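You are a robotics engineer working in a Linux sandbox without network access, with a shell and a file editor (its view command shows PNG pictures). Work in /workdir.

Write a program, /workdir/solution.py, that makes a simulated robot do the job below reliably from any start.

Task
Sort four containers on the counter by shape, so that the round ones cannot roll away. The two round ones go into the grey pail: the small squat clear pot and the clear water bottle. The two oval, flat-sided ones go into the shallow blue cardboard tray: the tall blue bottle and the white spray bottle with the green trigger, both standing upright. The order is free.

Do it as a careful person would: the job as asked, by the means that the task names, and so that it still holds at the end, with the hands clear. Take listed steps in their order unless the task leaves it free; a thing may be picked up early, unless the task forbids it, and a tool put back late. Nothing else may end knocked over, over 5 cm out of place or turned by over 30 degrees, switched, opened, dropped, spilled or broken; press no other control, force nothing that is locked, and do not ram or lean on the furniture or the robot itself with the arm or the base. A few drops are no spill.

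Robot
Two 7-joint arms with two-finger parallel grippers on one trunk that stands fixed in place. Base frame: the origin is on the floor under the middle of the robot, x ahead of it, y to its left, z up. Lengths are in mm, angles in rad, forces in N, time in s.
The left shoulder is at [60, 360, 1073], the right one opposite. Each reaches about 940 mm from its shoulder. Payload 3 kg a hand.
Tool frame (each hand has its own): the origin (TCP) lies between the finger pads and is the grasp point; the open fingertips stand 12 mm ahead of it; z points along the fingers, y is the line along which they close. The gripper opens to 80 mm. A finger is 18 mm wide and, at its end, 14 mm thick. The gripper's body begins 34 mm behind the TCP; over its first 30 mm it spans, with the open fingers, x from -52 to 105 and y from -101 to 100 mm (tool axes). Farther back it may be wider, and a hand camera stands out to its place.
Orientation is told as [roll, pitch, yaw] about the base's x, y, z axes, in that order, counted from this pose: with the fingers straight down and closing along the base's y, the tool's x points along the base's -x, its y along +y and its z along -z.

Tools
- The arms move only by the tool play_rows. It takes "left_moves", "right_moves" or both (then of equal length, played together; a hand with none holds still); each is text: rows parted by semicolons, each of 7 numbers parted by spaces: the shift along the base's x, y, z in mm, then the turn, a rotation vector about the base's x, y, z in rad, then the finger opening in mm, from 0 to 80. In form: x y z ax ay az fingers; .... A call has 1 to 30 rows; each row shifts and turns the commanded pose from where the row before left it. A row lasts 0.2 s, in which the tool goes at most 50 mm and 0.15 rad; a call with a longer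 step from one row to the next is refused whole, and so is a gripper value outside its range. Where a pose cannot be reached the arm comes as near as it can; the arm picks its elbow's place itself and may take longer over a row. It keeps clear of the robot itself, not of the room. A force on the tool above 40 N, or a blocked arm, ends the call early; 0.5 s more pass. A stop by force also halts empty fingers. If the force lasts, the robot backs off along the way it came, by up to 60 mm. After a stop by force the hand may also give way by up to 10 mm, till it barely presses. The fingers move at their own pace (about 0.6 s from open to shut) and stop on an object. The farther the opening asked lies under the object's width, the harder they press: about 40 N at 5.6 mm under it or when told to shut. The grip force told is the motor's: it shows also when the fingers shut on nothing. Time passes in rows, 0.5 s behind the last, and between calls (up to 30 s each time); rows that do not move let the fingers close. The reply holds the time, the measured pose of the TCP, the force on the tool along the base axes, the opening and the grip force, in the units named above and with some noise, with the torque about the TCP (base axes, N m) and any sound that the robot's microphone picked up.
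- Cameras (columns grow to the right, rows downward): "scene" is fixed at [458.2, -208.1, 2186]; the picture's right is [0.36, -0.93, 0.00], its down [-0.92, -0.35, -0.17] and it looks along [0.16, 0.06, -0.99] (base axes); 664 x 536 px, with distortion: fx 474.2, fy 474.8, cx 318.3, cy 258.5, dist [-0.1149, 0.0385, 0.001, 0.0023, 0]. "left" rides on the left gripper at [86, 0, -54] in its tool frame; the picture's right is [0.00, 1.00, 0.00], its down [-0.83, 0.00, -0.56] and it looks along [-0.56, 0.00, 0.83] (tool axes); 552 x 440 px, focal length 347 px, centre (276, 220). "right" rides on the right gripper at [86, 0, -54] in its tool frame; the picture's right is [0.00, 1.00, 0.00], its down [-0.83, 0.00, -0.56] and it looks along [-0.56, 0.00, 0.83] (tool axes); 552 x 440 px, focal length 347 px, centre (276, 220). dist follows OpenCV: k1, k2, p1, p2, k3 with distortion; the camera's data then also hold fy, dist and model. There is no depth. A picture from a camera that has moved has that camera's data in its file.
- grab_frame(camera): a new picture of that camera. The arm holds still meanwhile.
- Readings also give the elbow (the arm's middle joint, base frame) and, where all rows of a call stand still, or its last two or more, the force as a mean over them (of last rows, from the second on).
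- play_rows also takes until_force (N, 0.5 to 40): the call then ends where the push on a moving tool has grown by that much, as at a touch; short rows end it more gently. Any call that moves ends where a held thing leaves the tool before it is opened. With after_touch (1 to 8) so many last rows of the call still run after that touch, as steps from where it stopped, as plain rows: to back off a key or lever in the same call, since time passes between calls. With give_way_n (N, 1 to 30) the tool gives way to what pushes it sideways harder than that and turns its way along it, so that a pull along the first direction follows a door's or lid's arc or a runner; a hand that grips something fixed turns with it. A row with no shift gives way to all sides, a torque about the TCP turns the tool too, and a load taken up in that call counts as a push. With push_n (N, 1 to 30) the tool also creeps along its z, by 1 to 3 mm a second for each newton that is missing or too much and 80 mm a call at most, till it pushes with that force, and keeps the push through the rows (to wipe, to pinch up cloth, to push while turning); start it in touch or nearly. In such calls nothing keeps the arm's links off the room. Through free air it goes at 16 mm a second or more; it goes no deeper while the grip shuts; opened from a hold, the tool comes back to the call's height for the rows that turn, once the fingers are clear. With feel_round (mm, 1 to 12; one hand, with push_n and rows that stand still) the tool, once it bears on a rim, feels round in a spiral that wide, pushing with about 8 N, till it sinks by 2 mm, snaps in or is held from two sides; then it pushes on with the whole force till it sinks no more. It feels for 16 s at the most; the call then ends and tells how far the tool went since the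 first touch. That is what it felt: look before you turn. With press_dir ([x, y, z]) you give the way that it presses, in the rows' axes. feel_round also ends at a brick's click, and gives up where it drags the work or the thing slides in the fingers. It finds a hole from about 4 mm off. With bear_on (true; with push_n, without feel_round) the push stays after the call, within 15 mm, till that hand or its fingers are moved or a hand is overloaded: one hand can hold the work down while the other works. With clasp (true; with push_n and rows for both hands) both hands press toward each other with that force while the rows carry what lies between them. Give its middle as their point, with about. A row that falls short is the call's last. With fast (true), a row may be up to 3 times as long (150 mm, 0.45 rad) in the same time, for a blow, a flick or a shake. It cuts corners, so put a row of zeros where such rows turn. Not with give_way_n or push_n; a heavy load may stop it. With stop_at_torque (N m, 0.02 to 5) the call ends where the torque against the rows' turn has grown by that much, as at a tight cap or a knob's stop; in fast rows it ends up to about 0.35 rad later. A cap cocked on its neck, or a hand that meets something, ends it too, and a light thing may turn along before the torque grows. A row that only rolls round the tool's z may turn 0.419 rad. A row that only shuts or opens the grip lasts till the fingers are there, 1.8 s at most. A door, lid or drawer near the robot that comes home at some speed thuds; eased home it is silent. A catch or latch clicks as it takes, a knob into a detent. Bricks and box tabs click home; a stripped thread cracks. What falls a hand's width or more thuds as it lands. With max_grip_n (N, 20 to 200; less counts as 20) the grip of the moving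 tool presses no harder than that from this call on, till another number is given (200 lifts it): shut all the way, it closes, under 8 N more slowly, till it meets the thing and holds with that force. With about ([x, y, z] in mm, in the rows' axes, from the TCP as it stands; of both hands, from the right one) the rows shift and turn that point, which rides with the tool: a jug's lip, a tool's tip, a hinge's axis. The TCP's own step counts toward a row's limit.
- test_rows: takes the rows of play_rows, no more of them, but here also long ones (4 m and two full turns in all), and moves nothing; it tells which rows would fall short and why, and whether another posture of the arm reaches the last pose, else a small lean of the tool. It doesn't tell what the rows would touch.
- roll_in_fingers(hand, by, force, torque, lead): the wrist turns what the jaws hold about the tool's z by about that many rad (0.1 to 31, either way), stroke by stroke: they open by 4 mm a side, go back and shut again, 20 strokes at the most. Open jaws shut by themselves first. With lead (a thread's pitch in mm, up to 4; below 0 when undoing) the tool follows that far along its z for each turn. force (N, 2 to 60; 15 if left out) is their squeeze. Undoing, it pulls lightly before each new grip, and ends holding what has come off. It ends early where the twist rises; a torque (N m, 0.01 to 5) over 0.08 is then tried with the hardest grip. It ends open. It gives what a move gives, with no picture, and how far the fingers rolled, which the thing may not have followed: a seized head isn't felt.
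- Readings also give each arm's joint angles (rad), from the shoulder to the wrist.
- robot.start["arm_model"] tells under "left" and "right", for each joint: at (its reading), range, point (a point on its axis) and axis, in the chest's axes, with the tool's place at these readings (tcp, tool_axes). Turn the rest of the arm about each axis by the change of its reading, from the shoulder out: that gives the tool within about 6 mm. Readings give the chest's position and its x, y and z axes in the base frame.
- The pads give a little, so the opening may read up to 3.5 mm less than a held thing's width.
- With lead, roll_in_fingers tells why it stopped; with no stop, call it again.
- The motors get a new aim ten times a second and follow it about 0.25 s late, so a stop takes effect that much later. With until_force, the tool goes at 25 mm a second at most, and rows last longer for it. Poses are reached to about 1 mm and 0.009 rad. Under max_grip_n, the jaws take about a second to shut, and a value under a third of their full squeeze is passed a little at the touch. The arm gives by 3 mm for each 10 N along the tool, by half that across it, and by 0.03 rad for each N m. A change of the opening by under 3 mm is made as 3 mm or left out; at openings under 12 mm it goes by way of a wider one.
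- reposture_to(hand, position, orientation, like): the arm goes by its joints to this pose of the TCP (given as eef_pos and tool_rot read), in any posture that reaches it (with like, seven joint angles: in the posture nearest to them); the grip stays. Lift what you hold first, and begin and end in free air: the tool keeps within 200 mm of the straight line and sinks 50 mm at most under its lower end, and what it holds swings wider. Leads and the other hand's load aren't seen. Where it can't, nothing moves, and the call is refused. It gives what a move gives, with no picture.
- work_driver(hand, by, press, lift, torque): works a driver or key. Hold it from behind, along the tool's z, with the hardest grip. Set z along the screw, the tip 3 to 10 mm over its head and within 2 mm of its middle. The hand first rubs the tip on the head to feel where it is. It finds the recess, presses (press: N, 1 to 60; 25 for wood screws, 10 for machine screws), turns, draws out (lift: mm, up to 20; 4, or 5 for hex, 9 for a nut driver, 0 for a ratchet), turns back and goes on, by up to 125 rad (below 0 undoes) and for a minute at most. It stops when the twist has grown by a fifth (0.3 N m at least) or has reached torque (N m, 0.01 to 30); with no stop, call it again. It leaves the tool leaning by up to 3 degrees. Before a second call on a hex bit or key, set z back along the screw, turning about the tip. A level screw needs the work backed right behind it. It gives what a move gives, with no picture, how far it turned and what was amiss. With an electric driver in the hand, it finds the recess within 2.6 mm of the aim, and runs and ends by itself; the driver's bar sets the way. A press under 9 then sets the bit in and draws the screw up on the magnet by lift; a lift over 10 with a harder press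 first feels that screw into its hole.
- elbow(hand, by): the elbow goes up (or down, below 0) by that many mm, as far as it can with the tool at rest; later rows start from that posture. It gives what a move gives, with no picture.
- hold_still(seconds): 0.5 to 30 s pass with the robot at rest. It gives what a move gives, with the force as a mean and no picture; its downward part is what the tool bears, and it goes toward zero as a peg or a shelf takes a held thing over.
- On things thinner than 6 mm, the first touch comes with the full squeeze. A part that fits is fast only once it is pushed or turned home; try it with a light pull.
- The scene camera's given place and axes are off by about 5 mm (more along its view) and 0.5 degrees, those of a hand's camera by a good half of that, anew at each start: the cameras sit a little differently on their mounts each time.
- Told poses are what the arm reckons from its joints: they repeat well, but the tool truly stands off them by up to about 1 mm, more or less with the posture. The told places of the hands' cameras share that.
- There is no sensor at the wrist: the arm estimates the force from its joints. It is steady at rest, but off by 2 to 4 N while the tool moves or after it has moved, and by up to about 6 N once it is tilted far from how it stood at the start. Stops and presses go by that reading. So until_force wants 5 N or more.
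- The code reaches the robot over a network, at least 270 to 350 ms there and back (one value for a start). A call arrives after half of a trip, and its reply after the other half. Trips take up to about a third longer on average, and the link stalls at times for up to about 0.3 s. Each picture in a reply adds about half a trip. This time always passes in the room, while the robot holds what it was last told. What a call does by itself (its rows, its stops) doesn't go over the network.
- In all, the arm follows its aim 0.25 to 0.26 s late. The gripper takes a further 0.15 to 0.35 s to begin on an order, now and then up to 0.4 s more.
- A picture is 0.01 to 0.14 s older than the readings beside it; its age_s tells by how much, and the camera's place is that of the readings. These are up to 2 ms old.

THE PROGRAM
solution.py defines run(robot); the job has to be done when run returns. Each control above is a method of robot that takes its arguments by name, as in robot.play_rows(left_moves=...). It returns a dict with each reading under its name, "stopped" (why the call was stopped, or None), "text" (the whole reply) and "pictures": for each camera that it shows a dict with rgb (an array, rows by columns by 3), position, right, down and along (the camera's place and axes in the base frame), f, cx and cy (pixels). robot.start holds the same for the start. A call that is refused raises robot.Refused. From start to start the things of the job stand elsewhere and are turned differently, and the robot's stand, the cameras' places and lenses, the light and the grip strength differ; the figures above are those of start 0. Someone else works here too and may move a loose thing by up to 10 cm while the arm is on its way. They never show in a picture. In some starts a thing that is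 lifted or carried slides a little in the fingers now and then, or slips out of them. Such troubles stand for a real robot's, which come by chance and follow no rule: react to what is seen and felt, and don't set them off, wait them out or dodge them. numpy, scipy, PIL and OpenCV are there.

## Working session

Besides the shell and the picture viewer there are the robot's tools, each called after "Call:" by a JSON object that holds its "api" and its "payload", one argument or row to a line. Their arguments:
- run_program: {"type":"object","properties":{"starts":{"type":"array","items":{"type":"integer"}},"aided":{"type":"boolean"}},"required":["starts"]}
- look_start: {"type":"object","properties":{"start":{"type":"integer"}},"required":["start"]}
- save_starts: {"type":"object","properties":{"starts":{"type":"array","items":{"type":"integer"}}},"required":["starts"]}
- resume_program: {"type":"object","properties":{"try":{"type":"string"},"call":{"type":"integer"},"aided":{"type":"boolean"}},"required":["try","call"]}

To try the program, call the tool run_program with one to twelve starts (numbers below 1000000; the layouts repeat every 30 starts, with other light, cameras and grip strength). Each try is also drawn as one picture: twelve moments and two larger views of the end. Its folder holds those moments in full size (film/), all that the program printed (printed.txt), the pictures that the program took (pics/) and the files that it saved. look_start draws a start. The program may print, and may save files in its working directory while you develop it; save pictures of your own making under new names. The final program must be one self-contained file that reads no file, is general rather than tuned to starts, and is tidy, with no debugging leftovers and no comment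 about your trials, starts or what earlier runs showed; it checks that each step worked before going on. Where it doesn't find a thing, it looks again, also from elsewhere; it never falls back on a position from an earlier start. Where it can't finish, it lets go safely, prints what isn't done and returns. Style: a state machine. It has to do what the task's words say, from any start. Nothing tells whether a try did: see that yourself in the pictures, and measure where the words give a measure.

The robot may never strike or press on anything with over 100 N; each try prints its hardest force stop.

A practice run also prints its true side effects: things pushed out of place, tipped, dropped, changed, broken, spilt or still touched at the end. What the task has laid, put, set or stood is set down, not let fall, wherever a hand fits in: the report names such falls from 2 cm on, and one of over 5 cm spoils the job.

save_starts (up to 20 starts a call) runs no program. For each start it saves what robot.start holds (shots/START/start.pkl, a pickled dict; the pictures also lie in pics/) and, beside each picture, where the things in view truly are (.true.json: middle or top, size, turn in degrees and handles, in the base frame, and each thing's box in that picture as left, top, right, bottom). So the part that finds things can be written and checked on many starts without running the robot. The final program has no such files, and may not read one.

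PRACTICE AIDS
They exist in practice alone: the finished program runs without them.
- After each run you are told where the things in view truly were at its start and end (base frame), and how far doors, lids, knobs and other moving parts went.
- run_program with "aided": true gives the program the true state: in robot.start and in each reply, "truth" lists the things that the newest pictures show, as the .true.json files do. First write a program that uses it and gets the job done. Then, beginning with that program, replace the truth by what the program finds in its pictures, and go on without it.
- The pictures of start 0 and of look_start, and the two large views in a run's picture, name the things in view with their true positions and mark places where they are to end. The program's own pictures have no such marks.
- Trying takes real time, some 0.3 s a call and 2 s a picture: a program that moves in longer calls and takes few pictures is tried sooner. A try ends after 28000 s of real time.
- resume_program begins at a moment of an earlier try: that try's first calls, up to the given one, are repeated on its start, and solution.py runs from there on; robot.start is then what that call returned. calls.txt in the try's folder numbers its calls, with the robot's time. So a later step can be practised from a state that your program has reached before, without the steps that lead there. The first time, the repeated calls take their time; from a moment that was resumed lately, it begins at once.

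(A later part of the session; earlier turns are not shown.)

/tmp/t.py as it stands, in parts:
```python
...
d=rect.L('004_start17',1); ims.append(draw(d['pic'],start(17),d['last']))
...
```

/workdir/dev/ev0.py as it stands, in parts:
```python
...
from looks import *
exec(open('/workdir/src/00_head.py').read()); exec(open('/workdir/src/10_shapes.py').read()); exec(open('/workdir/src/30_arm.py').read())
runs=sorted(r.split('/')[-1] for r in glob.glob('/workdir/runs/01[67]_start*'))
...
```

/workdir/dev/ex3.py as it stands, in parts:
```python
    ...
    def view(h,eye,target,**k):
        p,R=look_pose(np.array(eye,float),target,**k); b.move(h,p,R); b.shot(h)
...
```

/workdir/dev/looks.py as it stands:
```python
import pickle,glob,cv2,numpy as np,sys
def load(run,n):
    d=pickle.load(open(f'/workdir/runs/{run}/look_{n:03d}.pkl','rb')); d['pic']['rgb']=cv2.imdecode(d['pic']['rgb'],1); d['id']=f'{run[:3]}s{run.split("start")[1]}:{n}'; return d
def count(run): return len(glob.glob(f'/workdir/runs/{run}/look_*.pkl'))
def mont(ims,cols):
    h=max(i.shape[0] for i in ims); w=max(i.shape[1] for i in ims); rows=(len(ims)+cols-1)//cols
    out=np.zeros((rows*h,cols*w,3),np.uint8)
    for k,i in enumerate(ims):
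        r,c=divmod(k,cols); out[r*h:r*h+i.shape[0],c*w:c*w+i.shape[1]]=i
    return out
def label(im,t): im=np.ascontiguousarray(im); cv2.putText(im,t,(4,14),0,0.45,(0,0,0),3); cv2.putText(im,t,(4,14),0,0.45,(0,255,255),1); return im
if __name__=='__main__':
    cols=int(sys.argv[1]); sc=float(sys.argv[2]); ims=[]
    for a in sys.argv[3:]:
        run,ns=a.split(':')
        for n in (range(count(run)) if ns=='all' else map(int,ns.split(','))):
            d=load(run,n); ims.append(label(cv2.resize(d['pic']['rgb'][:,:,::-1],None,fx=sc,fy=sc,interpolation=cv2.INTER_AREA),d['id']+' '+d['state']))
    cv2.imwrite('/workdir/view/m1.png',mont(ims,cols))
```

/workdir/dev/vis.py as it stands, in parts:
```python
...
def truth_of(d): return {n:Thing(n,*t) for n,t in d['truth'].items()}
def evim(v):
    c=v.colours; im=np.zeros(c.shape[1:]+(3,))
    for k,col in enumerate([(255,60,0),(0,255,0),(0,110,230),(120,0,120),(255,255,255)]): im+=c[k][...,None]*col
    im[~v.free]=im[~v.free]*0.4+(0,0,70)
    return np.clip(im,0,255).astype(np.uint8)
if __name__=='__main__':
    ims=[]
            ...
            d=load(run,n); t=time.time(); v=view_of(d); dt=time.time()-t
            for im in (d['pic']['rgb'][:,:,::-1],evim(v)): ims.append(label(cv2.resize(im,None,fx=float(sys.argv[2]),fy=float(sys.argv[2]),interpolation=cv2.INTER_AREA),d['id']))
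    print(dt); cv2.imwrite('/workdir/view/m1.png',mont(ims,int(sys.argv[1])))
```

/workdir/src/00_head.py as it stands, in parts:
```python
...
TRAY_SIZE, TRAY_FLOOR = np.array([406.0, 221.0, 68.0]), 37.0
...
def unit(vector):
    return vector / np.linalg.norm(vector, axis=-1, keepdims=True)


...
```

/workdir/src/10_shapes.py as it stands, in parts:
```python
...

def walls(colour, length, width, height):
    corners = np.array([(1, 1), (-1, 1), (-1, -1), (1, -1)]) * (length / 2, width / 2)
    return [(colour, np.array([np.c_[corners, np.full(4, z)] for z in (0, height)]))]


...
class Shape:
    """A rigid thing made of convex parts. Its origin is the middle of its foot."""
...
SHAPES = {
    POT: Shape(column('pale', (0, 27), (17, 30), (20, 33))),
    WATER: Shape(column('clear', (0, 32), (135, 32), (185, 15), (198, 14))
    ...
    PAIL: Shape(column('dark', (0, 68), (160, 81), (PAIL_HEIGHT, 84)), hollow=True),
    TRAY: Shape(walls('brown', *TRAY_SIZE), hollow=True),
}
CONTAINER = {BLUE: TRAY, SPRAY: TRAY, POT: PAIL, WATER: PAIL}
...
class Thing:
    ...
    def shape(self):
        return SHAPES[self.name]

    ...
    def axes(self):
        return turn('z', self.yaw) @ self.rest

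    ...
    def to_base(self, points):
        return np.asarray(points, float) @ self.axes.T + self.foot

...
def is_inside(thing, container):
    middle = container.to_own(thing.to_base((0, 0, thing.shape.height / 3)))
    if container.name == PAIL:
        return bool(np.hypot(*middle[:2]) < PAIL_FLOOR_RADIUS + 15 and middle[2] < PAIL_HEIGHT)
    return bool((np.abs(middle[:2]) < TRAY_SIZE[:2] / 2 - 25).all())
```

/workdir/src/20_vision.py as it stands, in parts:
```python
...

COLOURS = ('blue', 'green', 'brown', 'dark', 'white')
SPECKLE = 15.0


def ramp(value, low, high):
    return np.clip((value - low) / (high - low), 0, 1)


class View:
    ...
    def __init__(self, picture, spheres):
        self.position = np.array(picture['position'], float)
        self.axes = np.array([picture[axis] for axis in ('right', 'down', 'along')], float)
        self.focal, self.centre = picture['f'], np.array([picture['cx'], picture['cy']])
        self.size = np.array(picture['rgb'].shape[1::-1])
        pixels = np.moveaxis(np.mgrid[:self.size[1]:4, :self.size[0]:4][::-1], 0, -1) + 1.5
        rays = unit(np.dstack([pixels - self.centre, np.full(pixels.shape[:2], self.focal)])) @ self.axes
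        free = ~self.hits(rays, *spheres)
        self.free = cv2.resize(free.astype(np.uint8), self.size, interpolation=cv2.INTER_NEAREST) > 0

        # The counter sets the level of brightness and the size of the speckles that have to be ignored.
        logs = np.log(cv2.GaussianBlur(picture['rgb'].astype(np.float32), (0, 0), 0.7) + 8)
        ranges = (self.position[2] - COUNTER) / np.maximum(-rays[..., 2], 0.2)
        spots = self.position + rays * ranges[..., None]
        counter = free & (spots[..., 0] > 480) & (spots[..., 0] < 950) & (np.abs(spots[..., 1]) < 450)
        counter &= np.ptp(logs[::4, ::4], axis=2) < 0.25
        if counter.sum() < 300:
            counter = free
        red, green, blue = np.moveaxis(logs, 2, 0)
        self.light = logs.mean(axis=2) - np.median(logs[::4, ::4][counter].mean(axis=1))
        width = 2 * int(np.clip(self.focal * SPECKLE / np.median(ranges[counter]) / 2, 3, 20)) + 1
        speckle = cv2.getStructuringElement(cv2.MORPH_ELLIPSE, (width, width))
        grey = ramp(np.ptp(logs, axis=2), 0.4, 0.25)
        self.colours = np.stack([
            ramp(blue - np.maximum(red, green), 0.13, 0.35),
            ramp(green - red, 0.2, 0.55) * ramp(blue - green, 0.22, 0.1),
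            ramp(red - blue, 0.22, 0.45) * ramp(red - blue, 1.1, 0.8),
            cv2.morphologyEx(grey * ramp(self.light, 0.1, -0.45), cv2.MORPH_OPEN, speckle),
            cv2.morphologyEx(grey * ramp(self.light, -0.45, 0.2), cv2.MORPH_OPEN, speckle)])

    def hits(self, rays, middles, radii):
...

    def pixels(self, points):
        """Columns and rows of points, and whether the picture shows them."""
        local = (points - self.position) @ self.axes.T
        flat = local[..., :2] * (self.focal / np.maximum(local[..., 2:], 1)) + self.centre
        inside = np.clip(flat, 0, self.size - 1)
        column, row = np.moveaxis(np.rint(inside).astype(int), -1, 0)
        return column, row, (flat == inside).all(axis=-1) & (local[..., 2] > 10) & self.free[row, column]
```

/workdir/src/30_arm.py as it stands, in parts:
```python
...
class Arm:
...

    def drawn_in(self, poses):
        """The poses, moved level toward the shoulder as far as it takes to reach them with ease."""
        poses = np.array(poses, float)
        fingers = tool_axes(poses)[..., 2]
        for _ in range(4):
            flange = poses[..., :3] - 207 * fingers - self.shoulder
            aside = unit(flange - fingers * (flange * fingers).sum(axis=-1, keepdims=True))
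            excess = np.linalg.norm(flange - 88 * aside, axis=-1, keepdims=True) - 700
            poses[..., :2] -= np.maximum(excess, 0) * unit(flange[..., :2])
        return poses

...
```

View /workdir/view/m1.png

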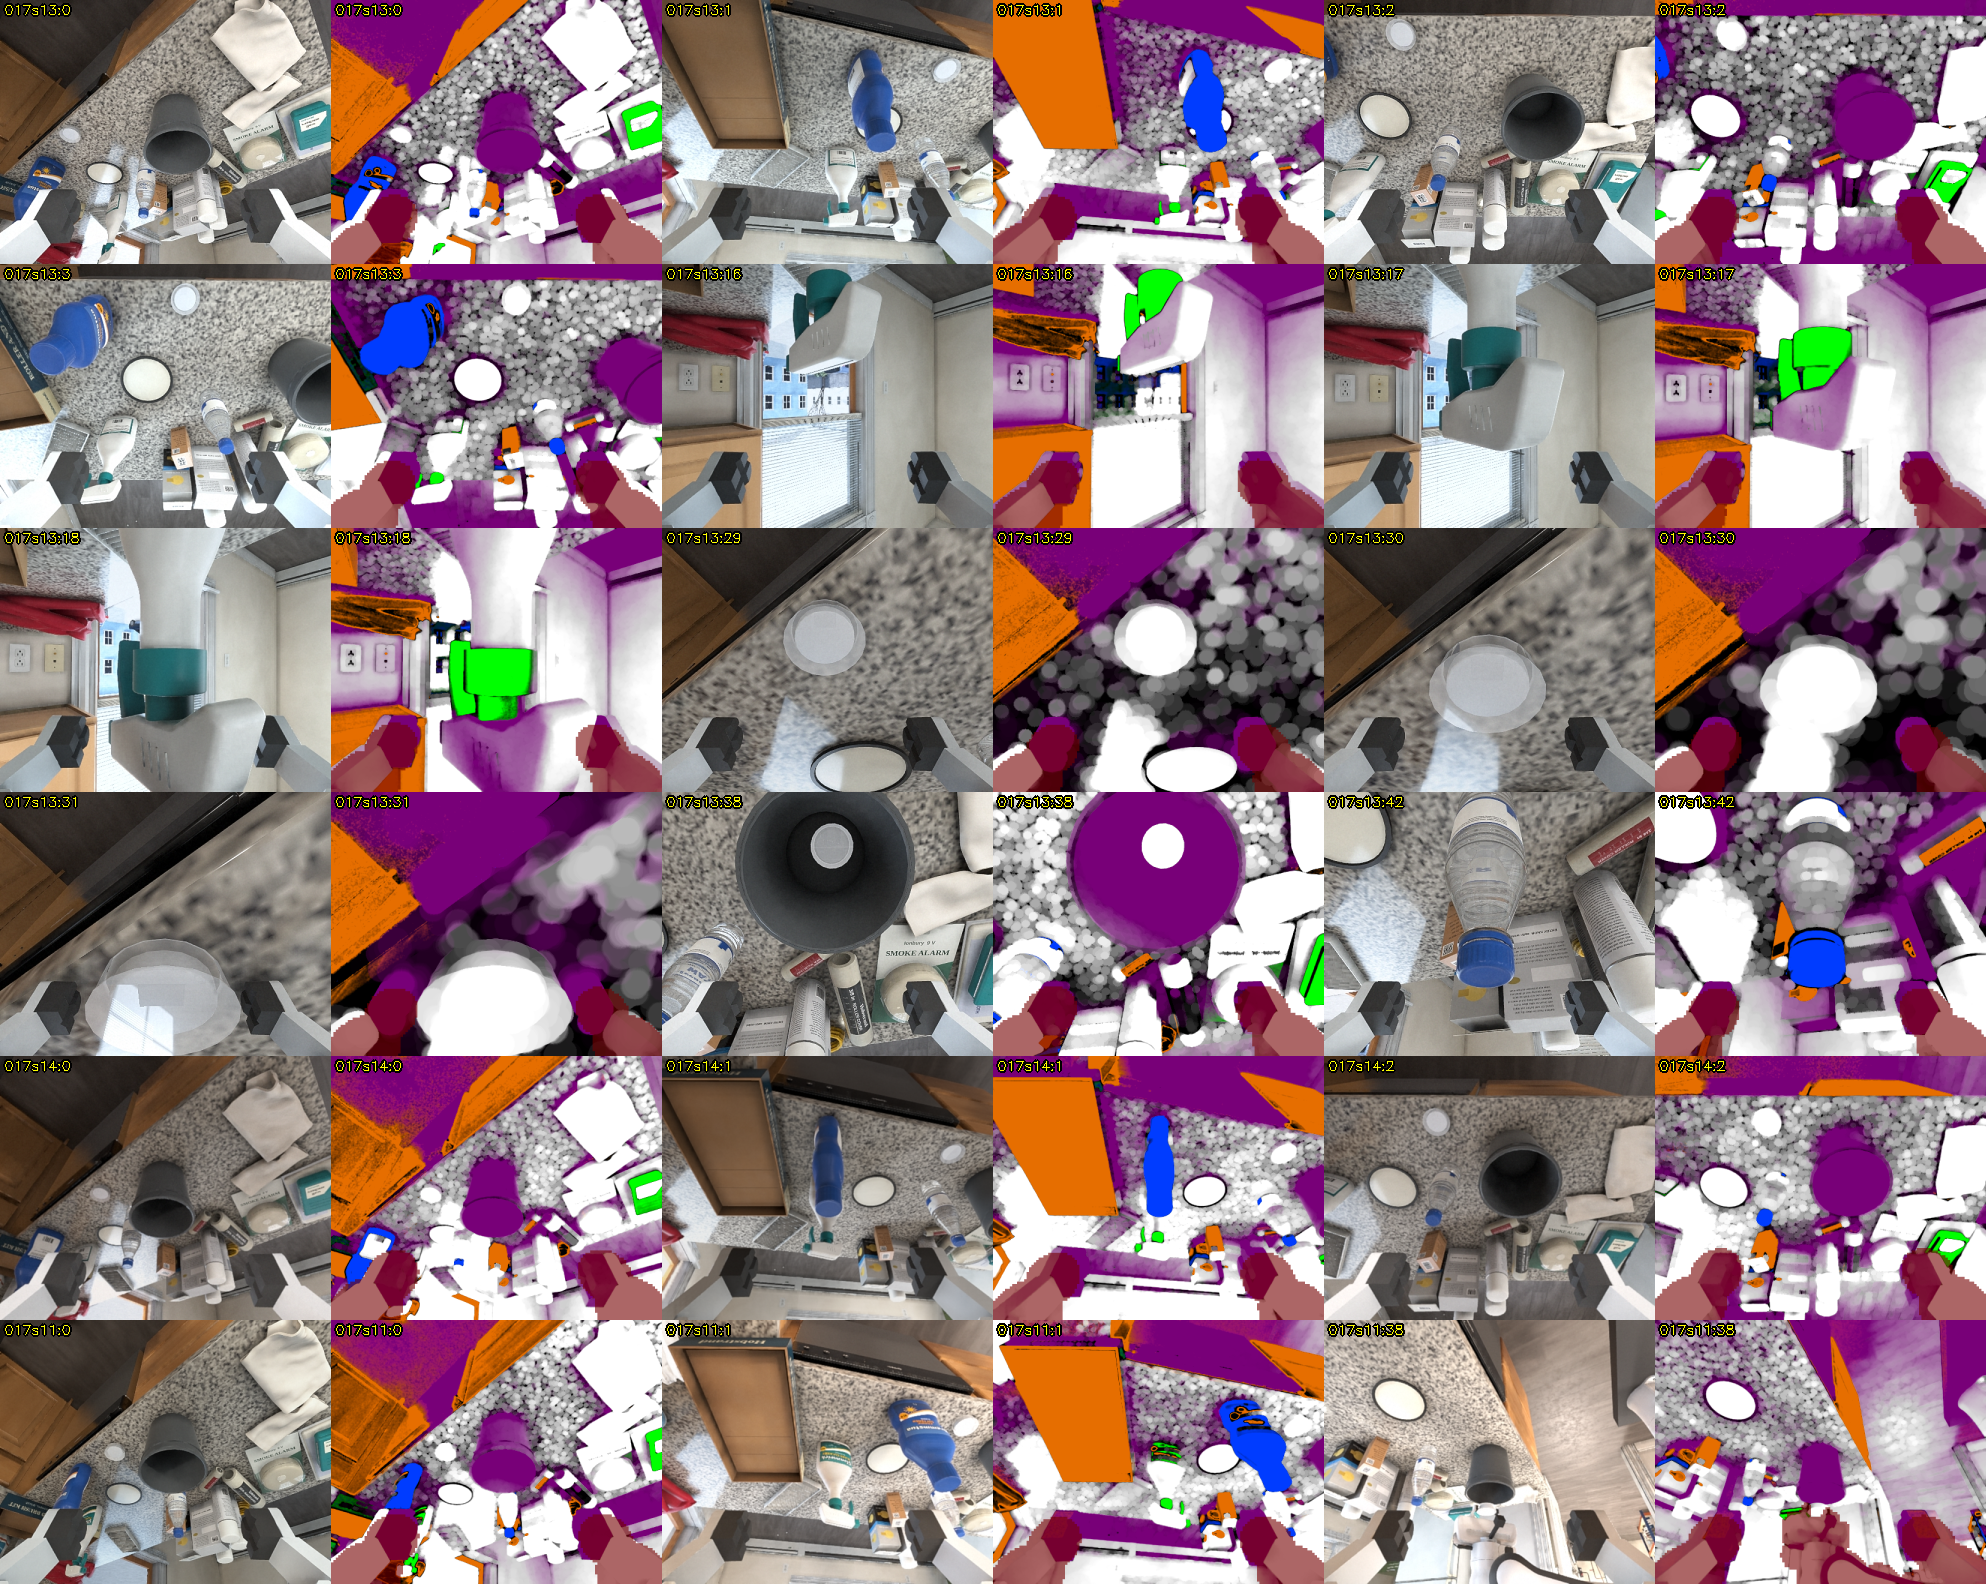

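```bash
cd /workdir && python3 - <<'EOF'
s=open('src/20_vision.py').read()
s=s.replace("""COLOURS = ('blue', 'green', 'brown', 'dark', 'white')
SPECKLE = 15.0
""","""# For each colour: how much its edges count, and what step in its map makes a full edge.
COLOURS = {'blue': (1.5, 0.7), 'green': (3.0, 0.7), 'brown': (1.0, 0.7), 'dark': (1.0, 0.25), 'white': (1.0, 0.2)}
SPECKLE = 18.0
""")
s=s.replace("""        self.light = logs""","""        light = logs""")
s=s.replace("""            cv2.morphologyEx(grey * ramp(self.light, 0.1, -0.45), cv2.MORPH_OPEN, speckle),
            cv2.morphologyEx(grey * ramp(self.light, -0.45, 0.2), cv2.MORPH_OPEN, speckle)])
""","""            cv2.morphologyEx(grey * ramp(light, 0.4, -1.0), cv2.MORPH_OPEN, speckle),
            cv2.morphologyEx(grey * ramp(light, -0.7, 0.7), cv2.MORPH_OPEN, speckle)])
        self.colours /= np.array([step for _, step in COLOURS.values()], np.float32)[:, None, None]
""")
s=s[:s.index("    def pixels")]+'''    def read(self, points, colours):
        """How much the picture shows these colours at these points; NaN where it does not show the points."""
        local = (points - self.position) @ self.axes.T
        flat = local[..., :2] * (self.focal / np.maximum(local[..., 2:], 1)) + self.centre
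        inside = np.clip(flat, 0, self.size - 1)
        column, row = np.moveaxis(np.rint(inside).astype(int), -1, 0)
        shown = (flat == inside).all(axis=-1) & (local[..., 2] > 10) & self.free[row, column]
        return np.where(shown, self.colours[colours, row, column], np.nan)


class Cone:
    """The rays from a camera that meet a convex body."""

    def __init__(self, corners, camera):
        self.camera, self.offset = camera, corners.mean(axis=0) - camera
        rays = corners - camera
        along = unit(unit(rays).mean(axis=0))
        side = unit(np.cross(along, (0.13, 0.31, 0.05)))
        flat = rays @ np.c_[side, np.cross(along, side)] / np.maximum(rays @ along, 1)[:, None]
        rim = rays[cv2.convexHull(flat.astype(np.float32), returnPoints=False)[:, 0]]
        self.rim = np.vstack([rim, rim[:1]])
        self.normals = unit(np.cross(self.rim[1:], rim))

    def covers(self, points):
        return ((points - self.camera) @ self.normals.T < 0).all(axis=1)

    def outline(self, spacing):
        """Evenly spaced points along the body's outline, and the outward direction at each."""
        lengths = np.linalg.norm(np.cross(self.rim[1:], unit(self.rim[:-1])), axis=1)
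        run = np.r_[0, np.cumsum(lengths)]
        marks = np.arange(spacing / 2, run[-1], spacing)
        edge = np.searchsorted(run, marks) - 1
        share = ((marks - run[edge]) / lengths[edge])[:, None]
        return self.camera + self.rim[edge] * (1 - share) + self.rim[edge + 1] * share, self.normals[edge]


def cones(thing, view):
    return [Cone(thing.to_base(loops.reshape(-1, 3)), view.position) for _, loops in thing.shape.parts]


class Outline:
    """The edges that a thing would show in a view, each with the colour on its inner side."""

    def __init__(self, thing, view, spacing, others=()):
        self.thing, self.view = thing, view
        parts = list(zip((colour for colour, _ in thing.shape.parts), cones(thing, view)))
        pieces = [(*cone.outline(spacing), index) for index, (colour, cone) in enumerate(parts) if colour in COLOURS]
        points, normals = (np.vstack([piece[i] for piece in pieces]) for i in (0, 1))
        owners = np.concatenate([np.full(len(piece[0]), piece[2]) for piece in pieces])
        names = np.array([colour for colour, _ in parts])[owners]
        ranges = np.array([np.linalg.norm(cone.offset) for _, cone in parts])
        hidden = np.zeros(len(points), bool)
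        for index, (colour, cone) in enumerate(parts):
            in_front = (ranges[index] < ranges[owners]) & (colour != 'clear')
            hidden |= cone.covers(points + normals / 2) & ((names == colour) | in_front)
        for other in others:
            hidden |= self.behind(other, points)
        self.points, self.normals = points[~hidden], normals[~hidden]
        self.colours = np.array([list(COLOURS).index(name) for name in names[~hidden]], int)
        self.weights = spacing * np.array([weight for weight, _ in COLOURS.values()])[self.colours]

    def behind(self, other, points):
        camera = self.view.position
        covered = np.any([cone.covers(points) for cone in cones(other, self.view)], axis=0)
        if other.name not in CONTAINER and is_inside(self.thing, other):
            return covered & ~Cone(other.to_base(other.shape.parts[-1][1][1]), camera).covers(points)
        return covered & (np.hypot(*(points - camera).T[:2]) > np.hypot(*(other.foot - camera)[:2]))

    def edges(self, shifts, margin):
        """How well each edge shows (shift, edge) with the thing shifted; from -1 to 1, or NaN."""
        inner, outer = (self.view.read(self.points + side * self.normals + shifts[:, None], self.colours)
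                        for side in (-0.8 * margin, 1.2 * margin))
        return np.clip(inner - outer, -1, 1)

    def profiles(self, offsets, widths):
        """How well each edge shows (offset, edge) at evenly spaced offsets outward; from -1 to 1, or NaN."""
        step = offsets[1] - offsets[0]
        counts = [round(width / step) for width in widths]
        pad = max(counts)
        stations = offsets[0] + step * (np.arange(len(offsets) + 2 * pad - 1) - pad + 0.5)
        values = self.view.read(self.points + stations[:, None, None] * self.normals, self.colours)
        middle, steps = pad + np.arange(len(offsets)), []
        for count in counts:
            means = np.lib.stride_tricks.sliding_window_view(values, count, axis=0).mean(axis=-1)
            steps.append(np.clip(means[middle - count] - means[middle], -1, 1))
        return np.mean(steps, axis=0)
'''
open('src/20_vision.py','w').write(s)
s=open('src/10_shapes.py').read()
s=s.replace("""def walls(colour, length, width, height):
    corners = np.array([(1, 1), (-1, 1), (-1, -1), (1, -1)]) * (length / 2, width / 2)
    return [(colour, np.array([np.c_[corners, np.full(4, z)] for z in (0, height)]))]
""","""def walls(colour, length, width, *heights):
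    corners = np.array([(1, 1), (-1, 1), (-1, -1), (1, -1)]) * (length / 2, width / 2)
    return [(colour, np.array([np.c_[corners, np.full(4, z)] for z in heights]))]
""")
s=s.replace("POT: Shape(column('pale', (0, 27), (17, 30), (20, 33))),","POT: Shape(column('clear', (0, 27), (17, 30)) + column('white', (17, 33), (20, 33))),")
s=s.replace("TRAY: Shape(walls('brown', *TRAY_SIZE), hollow=True),","""TRAY: Shape(walls('navy', *TRAY_SIZE[:2], 0, TRAY_SIZE[2] - 2)
                + walls('brown', *TRAY_SIZE[:2], TRAY_SIZE[2] - 2, TRAY_SIZE[2]), hollow=True),""")
open('src/10_shapes.py','w').write(s)
EOF
cat >> dev/vis.py <<'EOF'
def draw(v,things,others=None,colour=None,im=None,sc=1):
    im=np.ascontiguousarray(cv2.resize(v.rgb[:,:,::-1],None,fx=sc,fy=sc)) if im is None else im
    for t in things:
        o=Outline(t,v,3.0,[x for x in (others or things) if x.name!=t.name])
        if not len(o.points): continue
        r=o.profiles(np.arange(-3,3.1,0.5),(4,)).max(axis=0)
        q=(o.points-v.position)@v.axes.T
        for p,z,e in zip(q[:,:2]/q[:,2:]*v.focal+v.centre,q[:,2],r):
            if z>10 and np.abs(p).max()<2000: cv2.circle(im,tuple(int(x) for x in (p+0.5)*sc),1,colour or ((255,255,0) if np.isnan(e) else (0,255,0) if e>0.5 else (0,0,255)),-1)
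    return label(im,v.id)
EOF
python3 - <<'EOF'
import re
s=open('/workdir/dev/vis.py').read()
i=s.index("if __name__"); j=s.index("def draw")
main=s[i:j].replace("for im in (d['pic']['rgb'][:,:,::-1],evim(v)):","for im in ((d['pic']['rgb'][:,:,::-1],evim(v)) if os.environ.get('EV') else [draw(v,list(truth_of(d).values()))]):")
open('/workdir/dev/vis.py','w').write(s[:i].replace("c=v.colours;","c=v.colours*np.array([x[1] for x in COLOURS.values()])[:,None,None];")+s[j:]+main)
EOF
python3 dev/vis.py 4 0.9 017_start13:0,1,2,3,4,5,6,16,17,18,29,30,31,35,41,42
```

```text
0.05453944206237793
```

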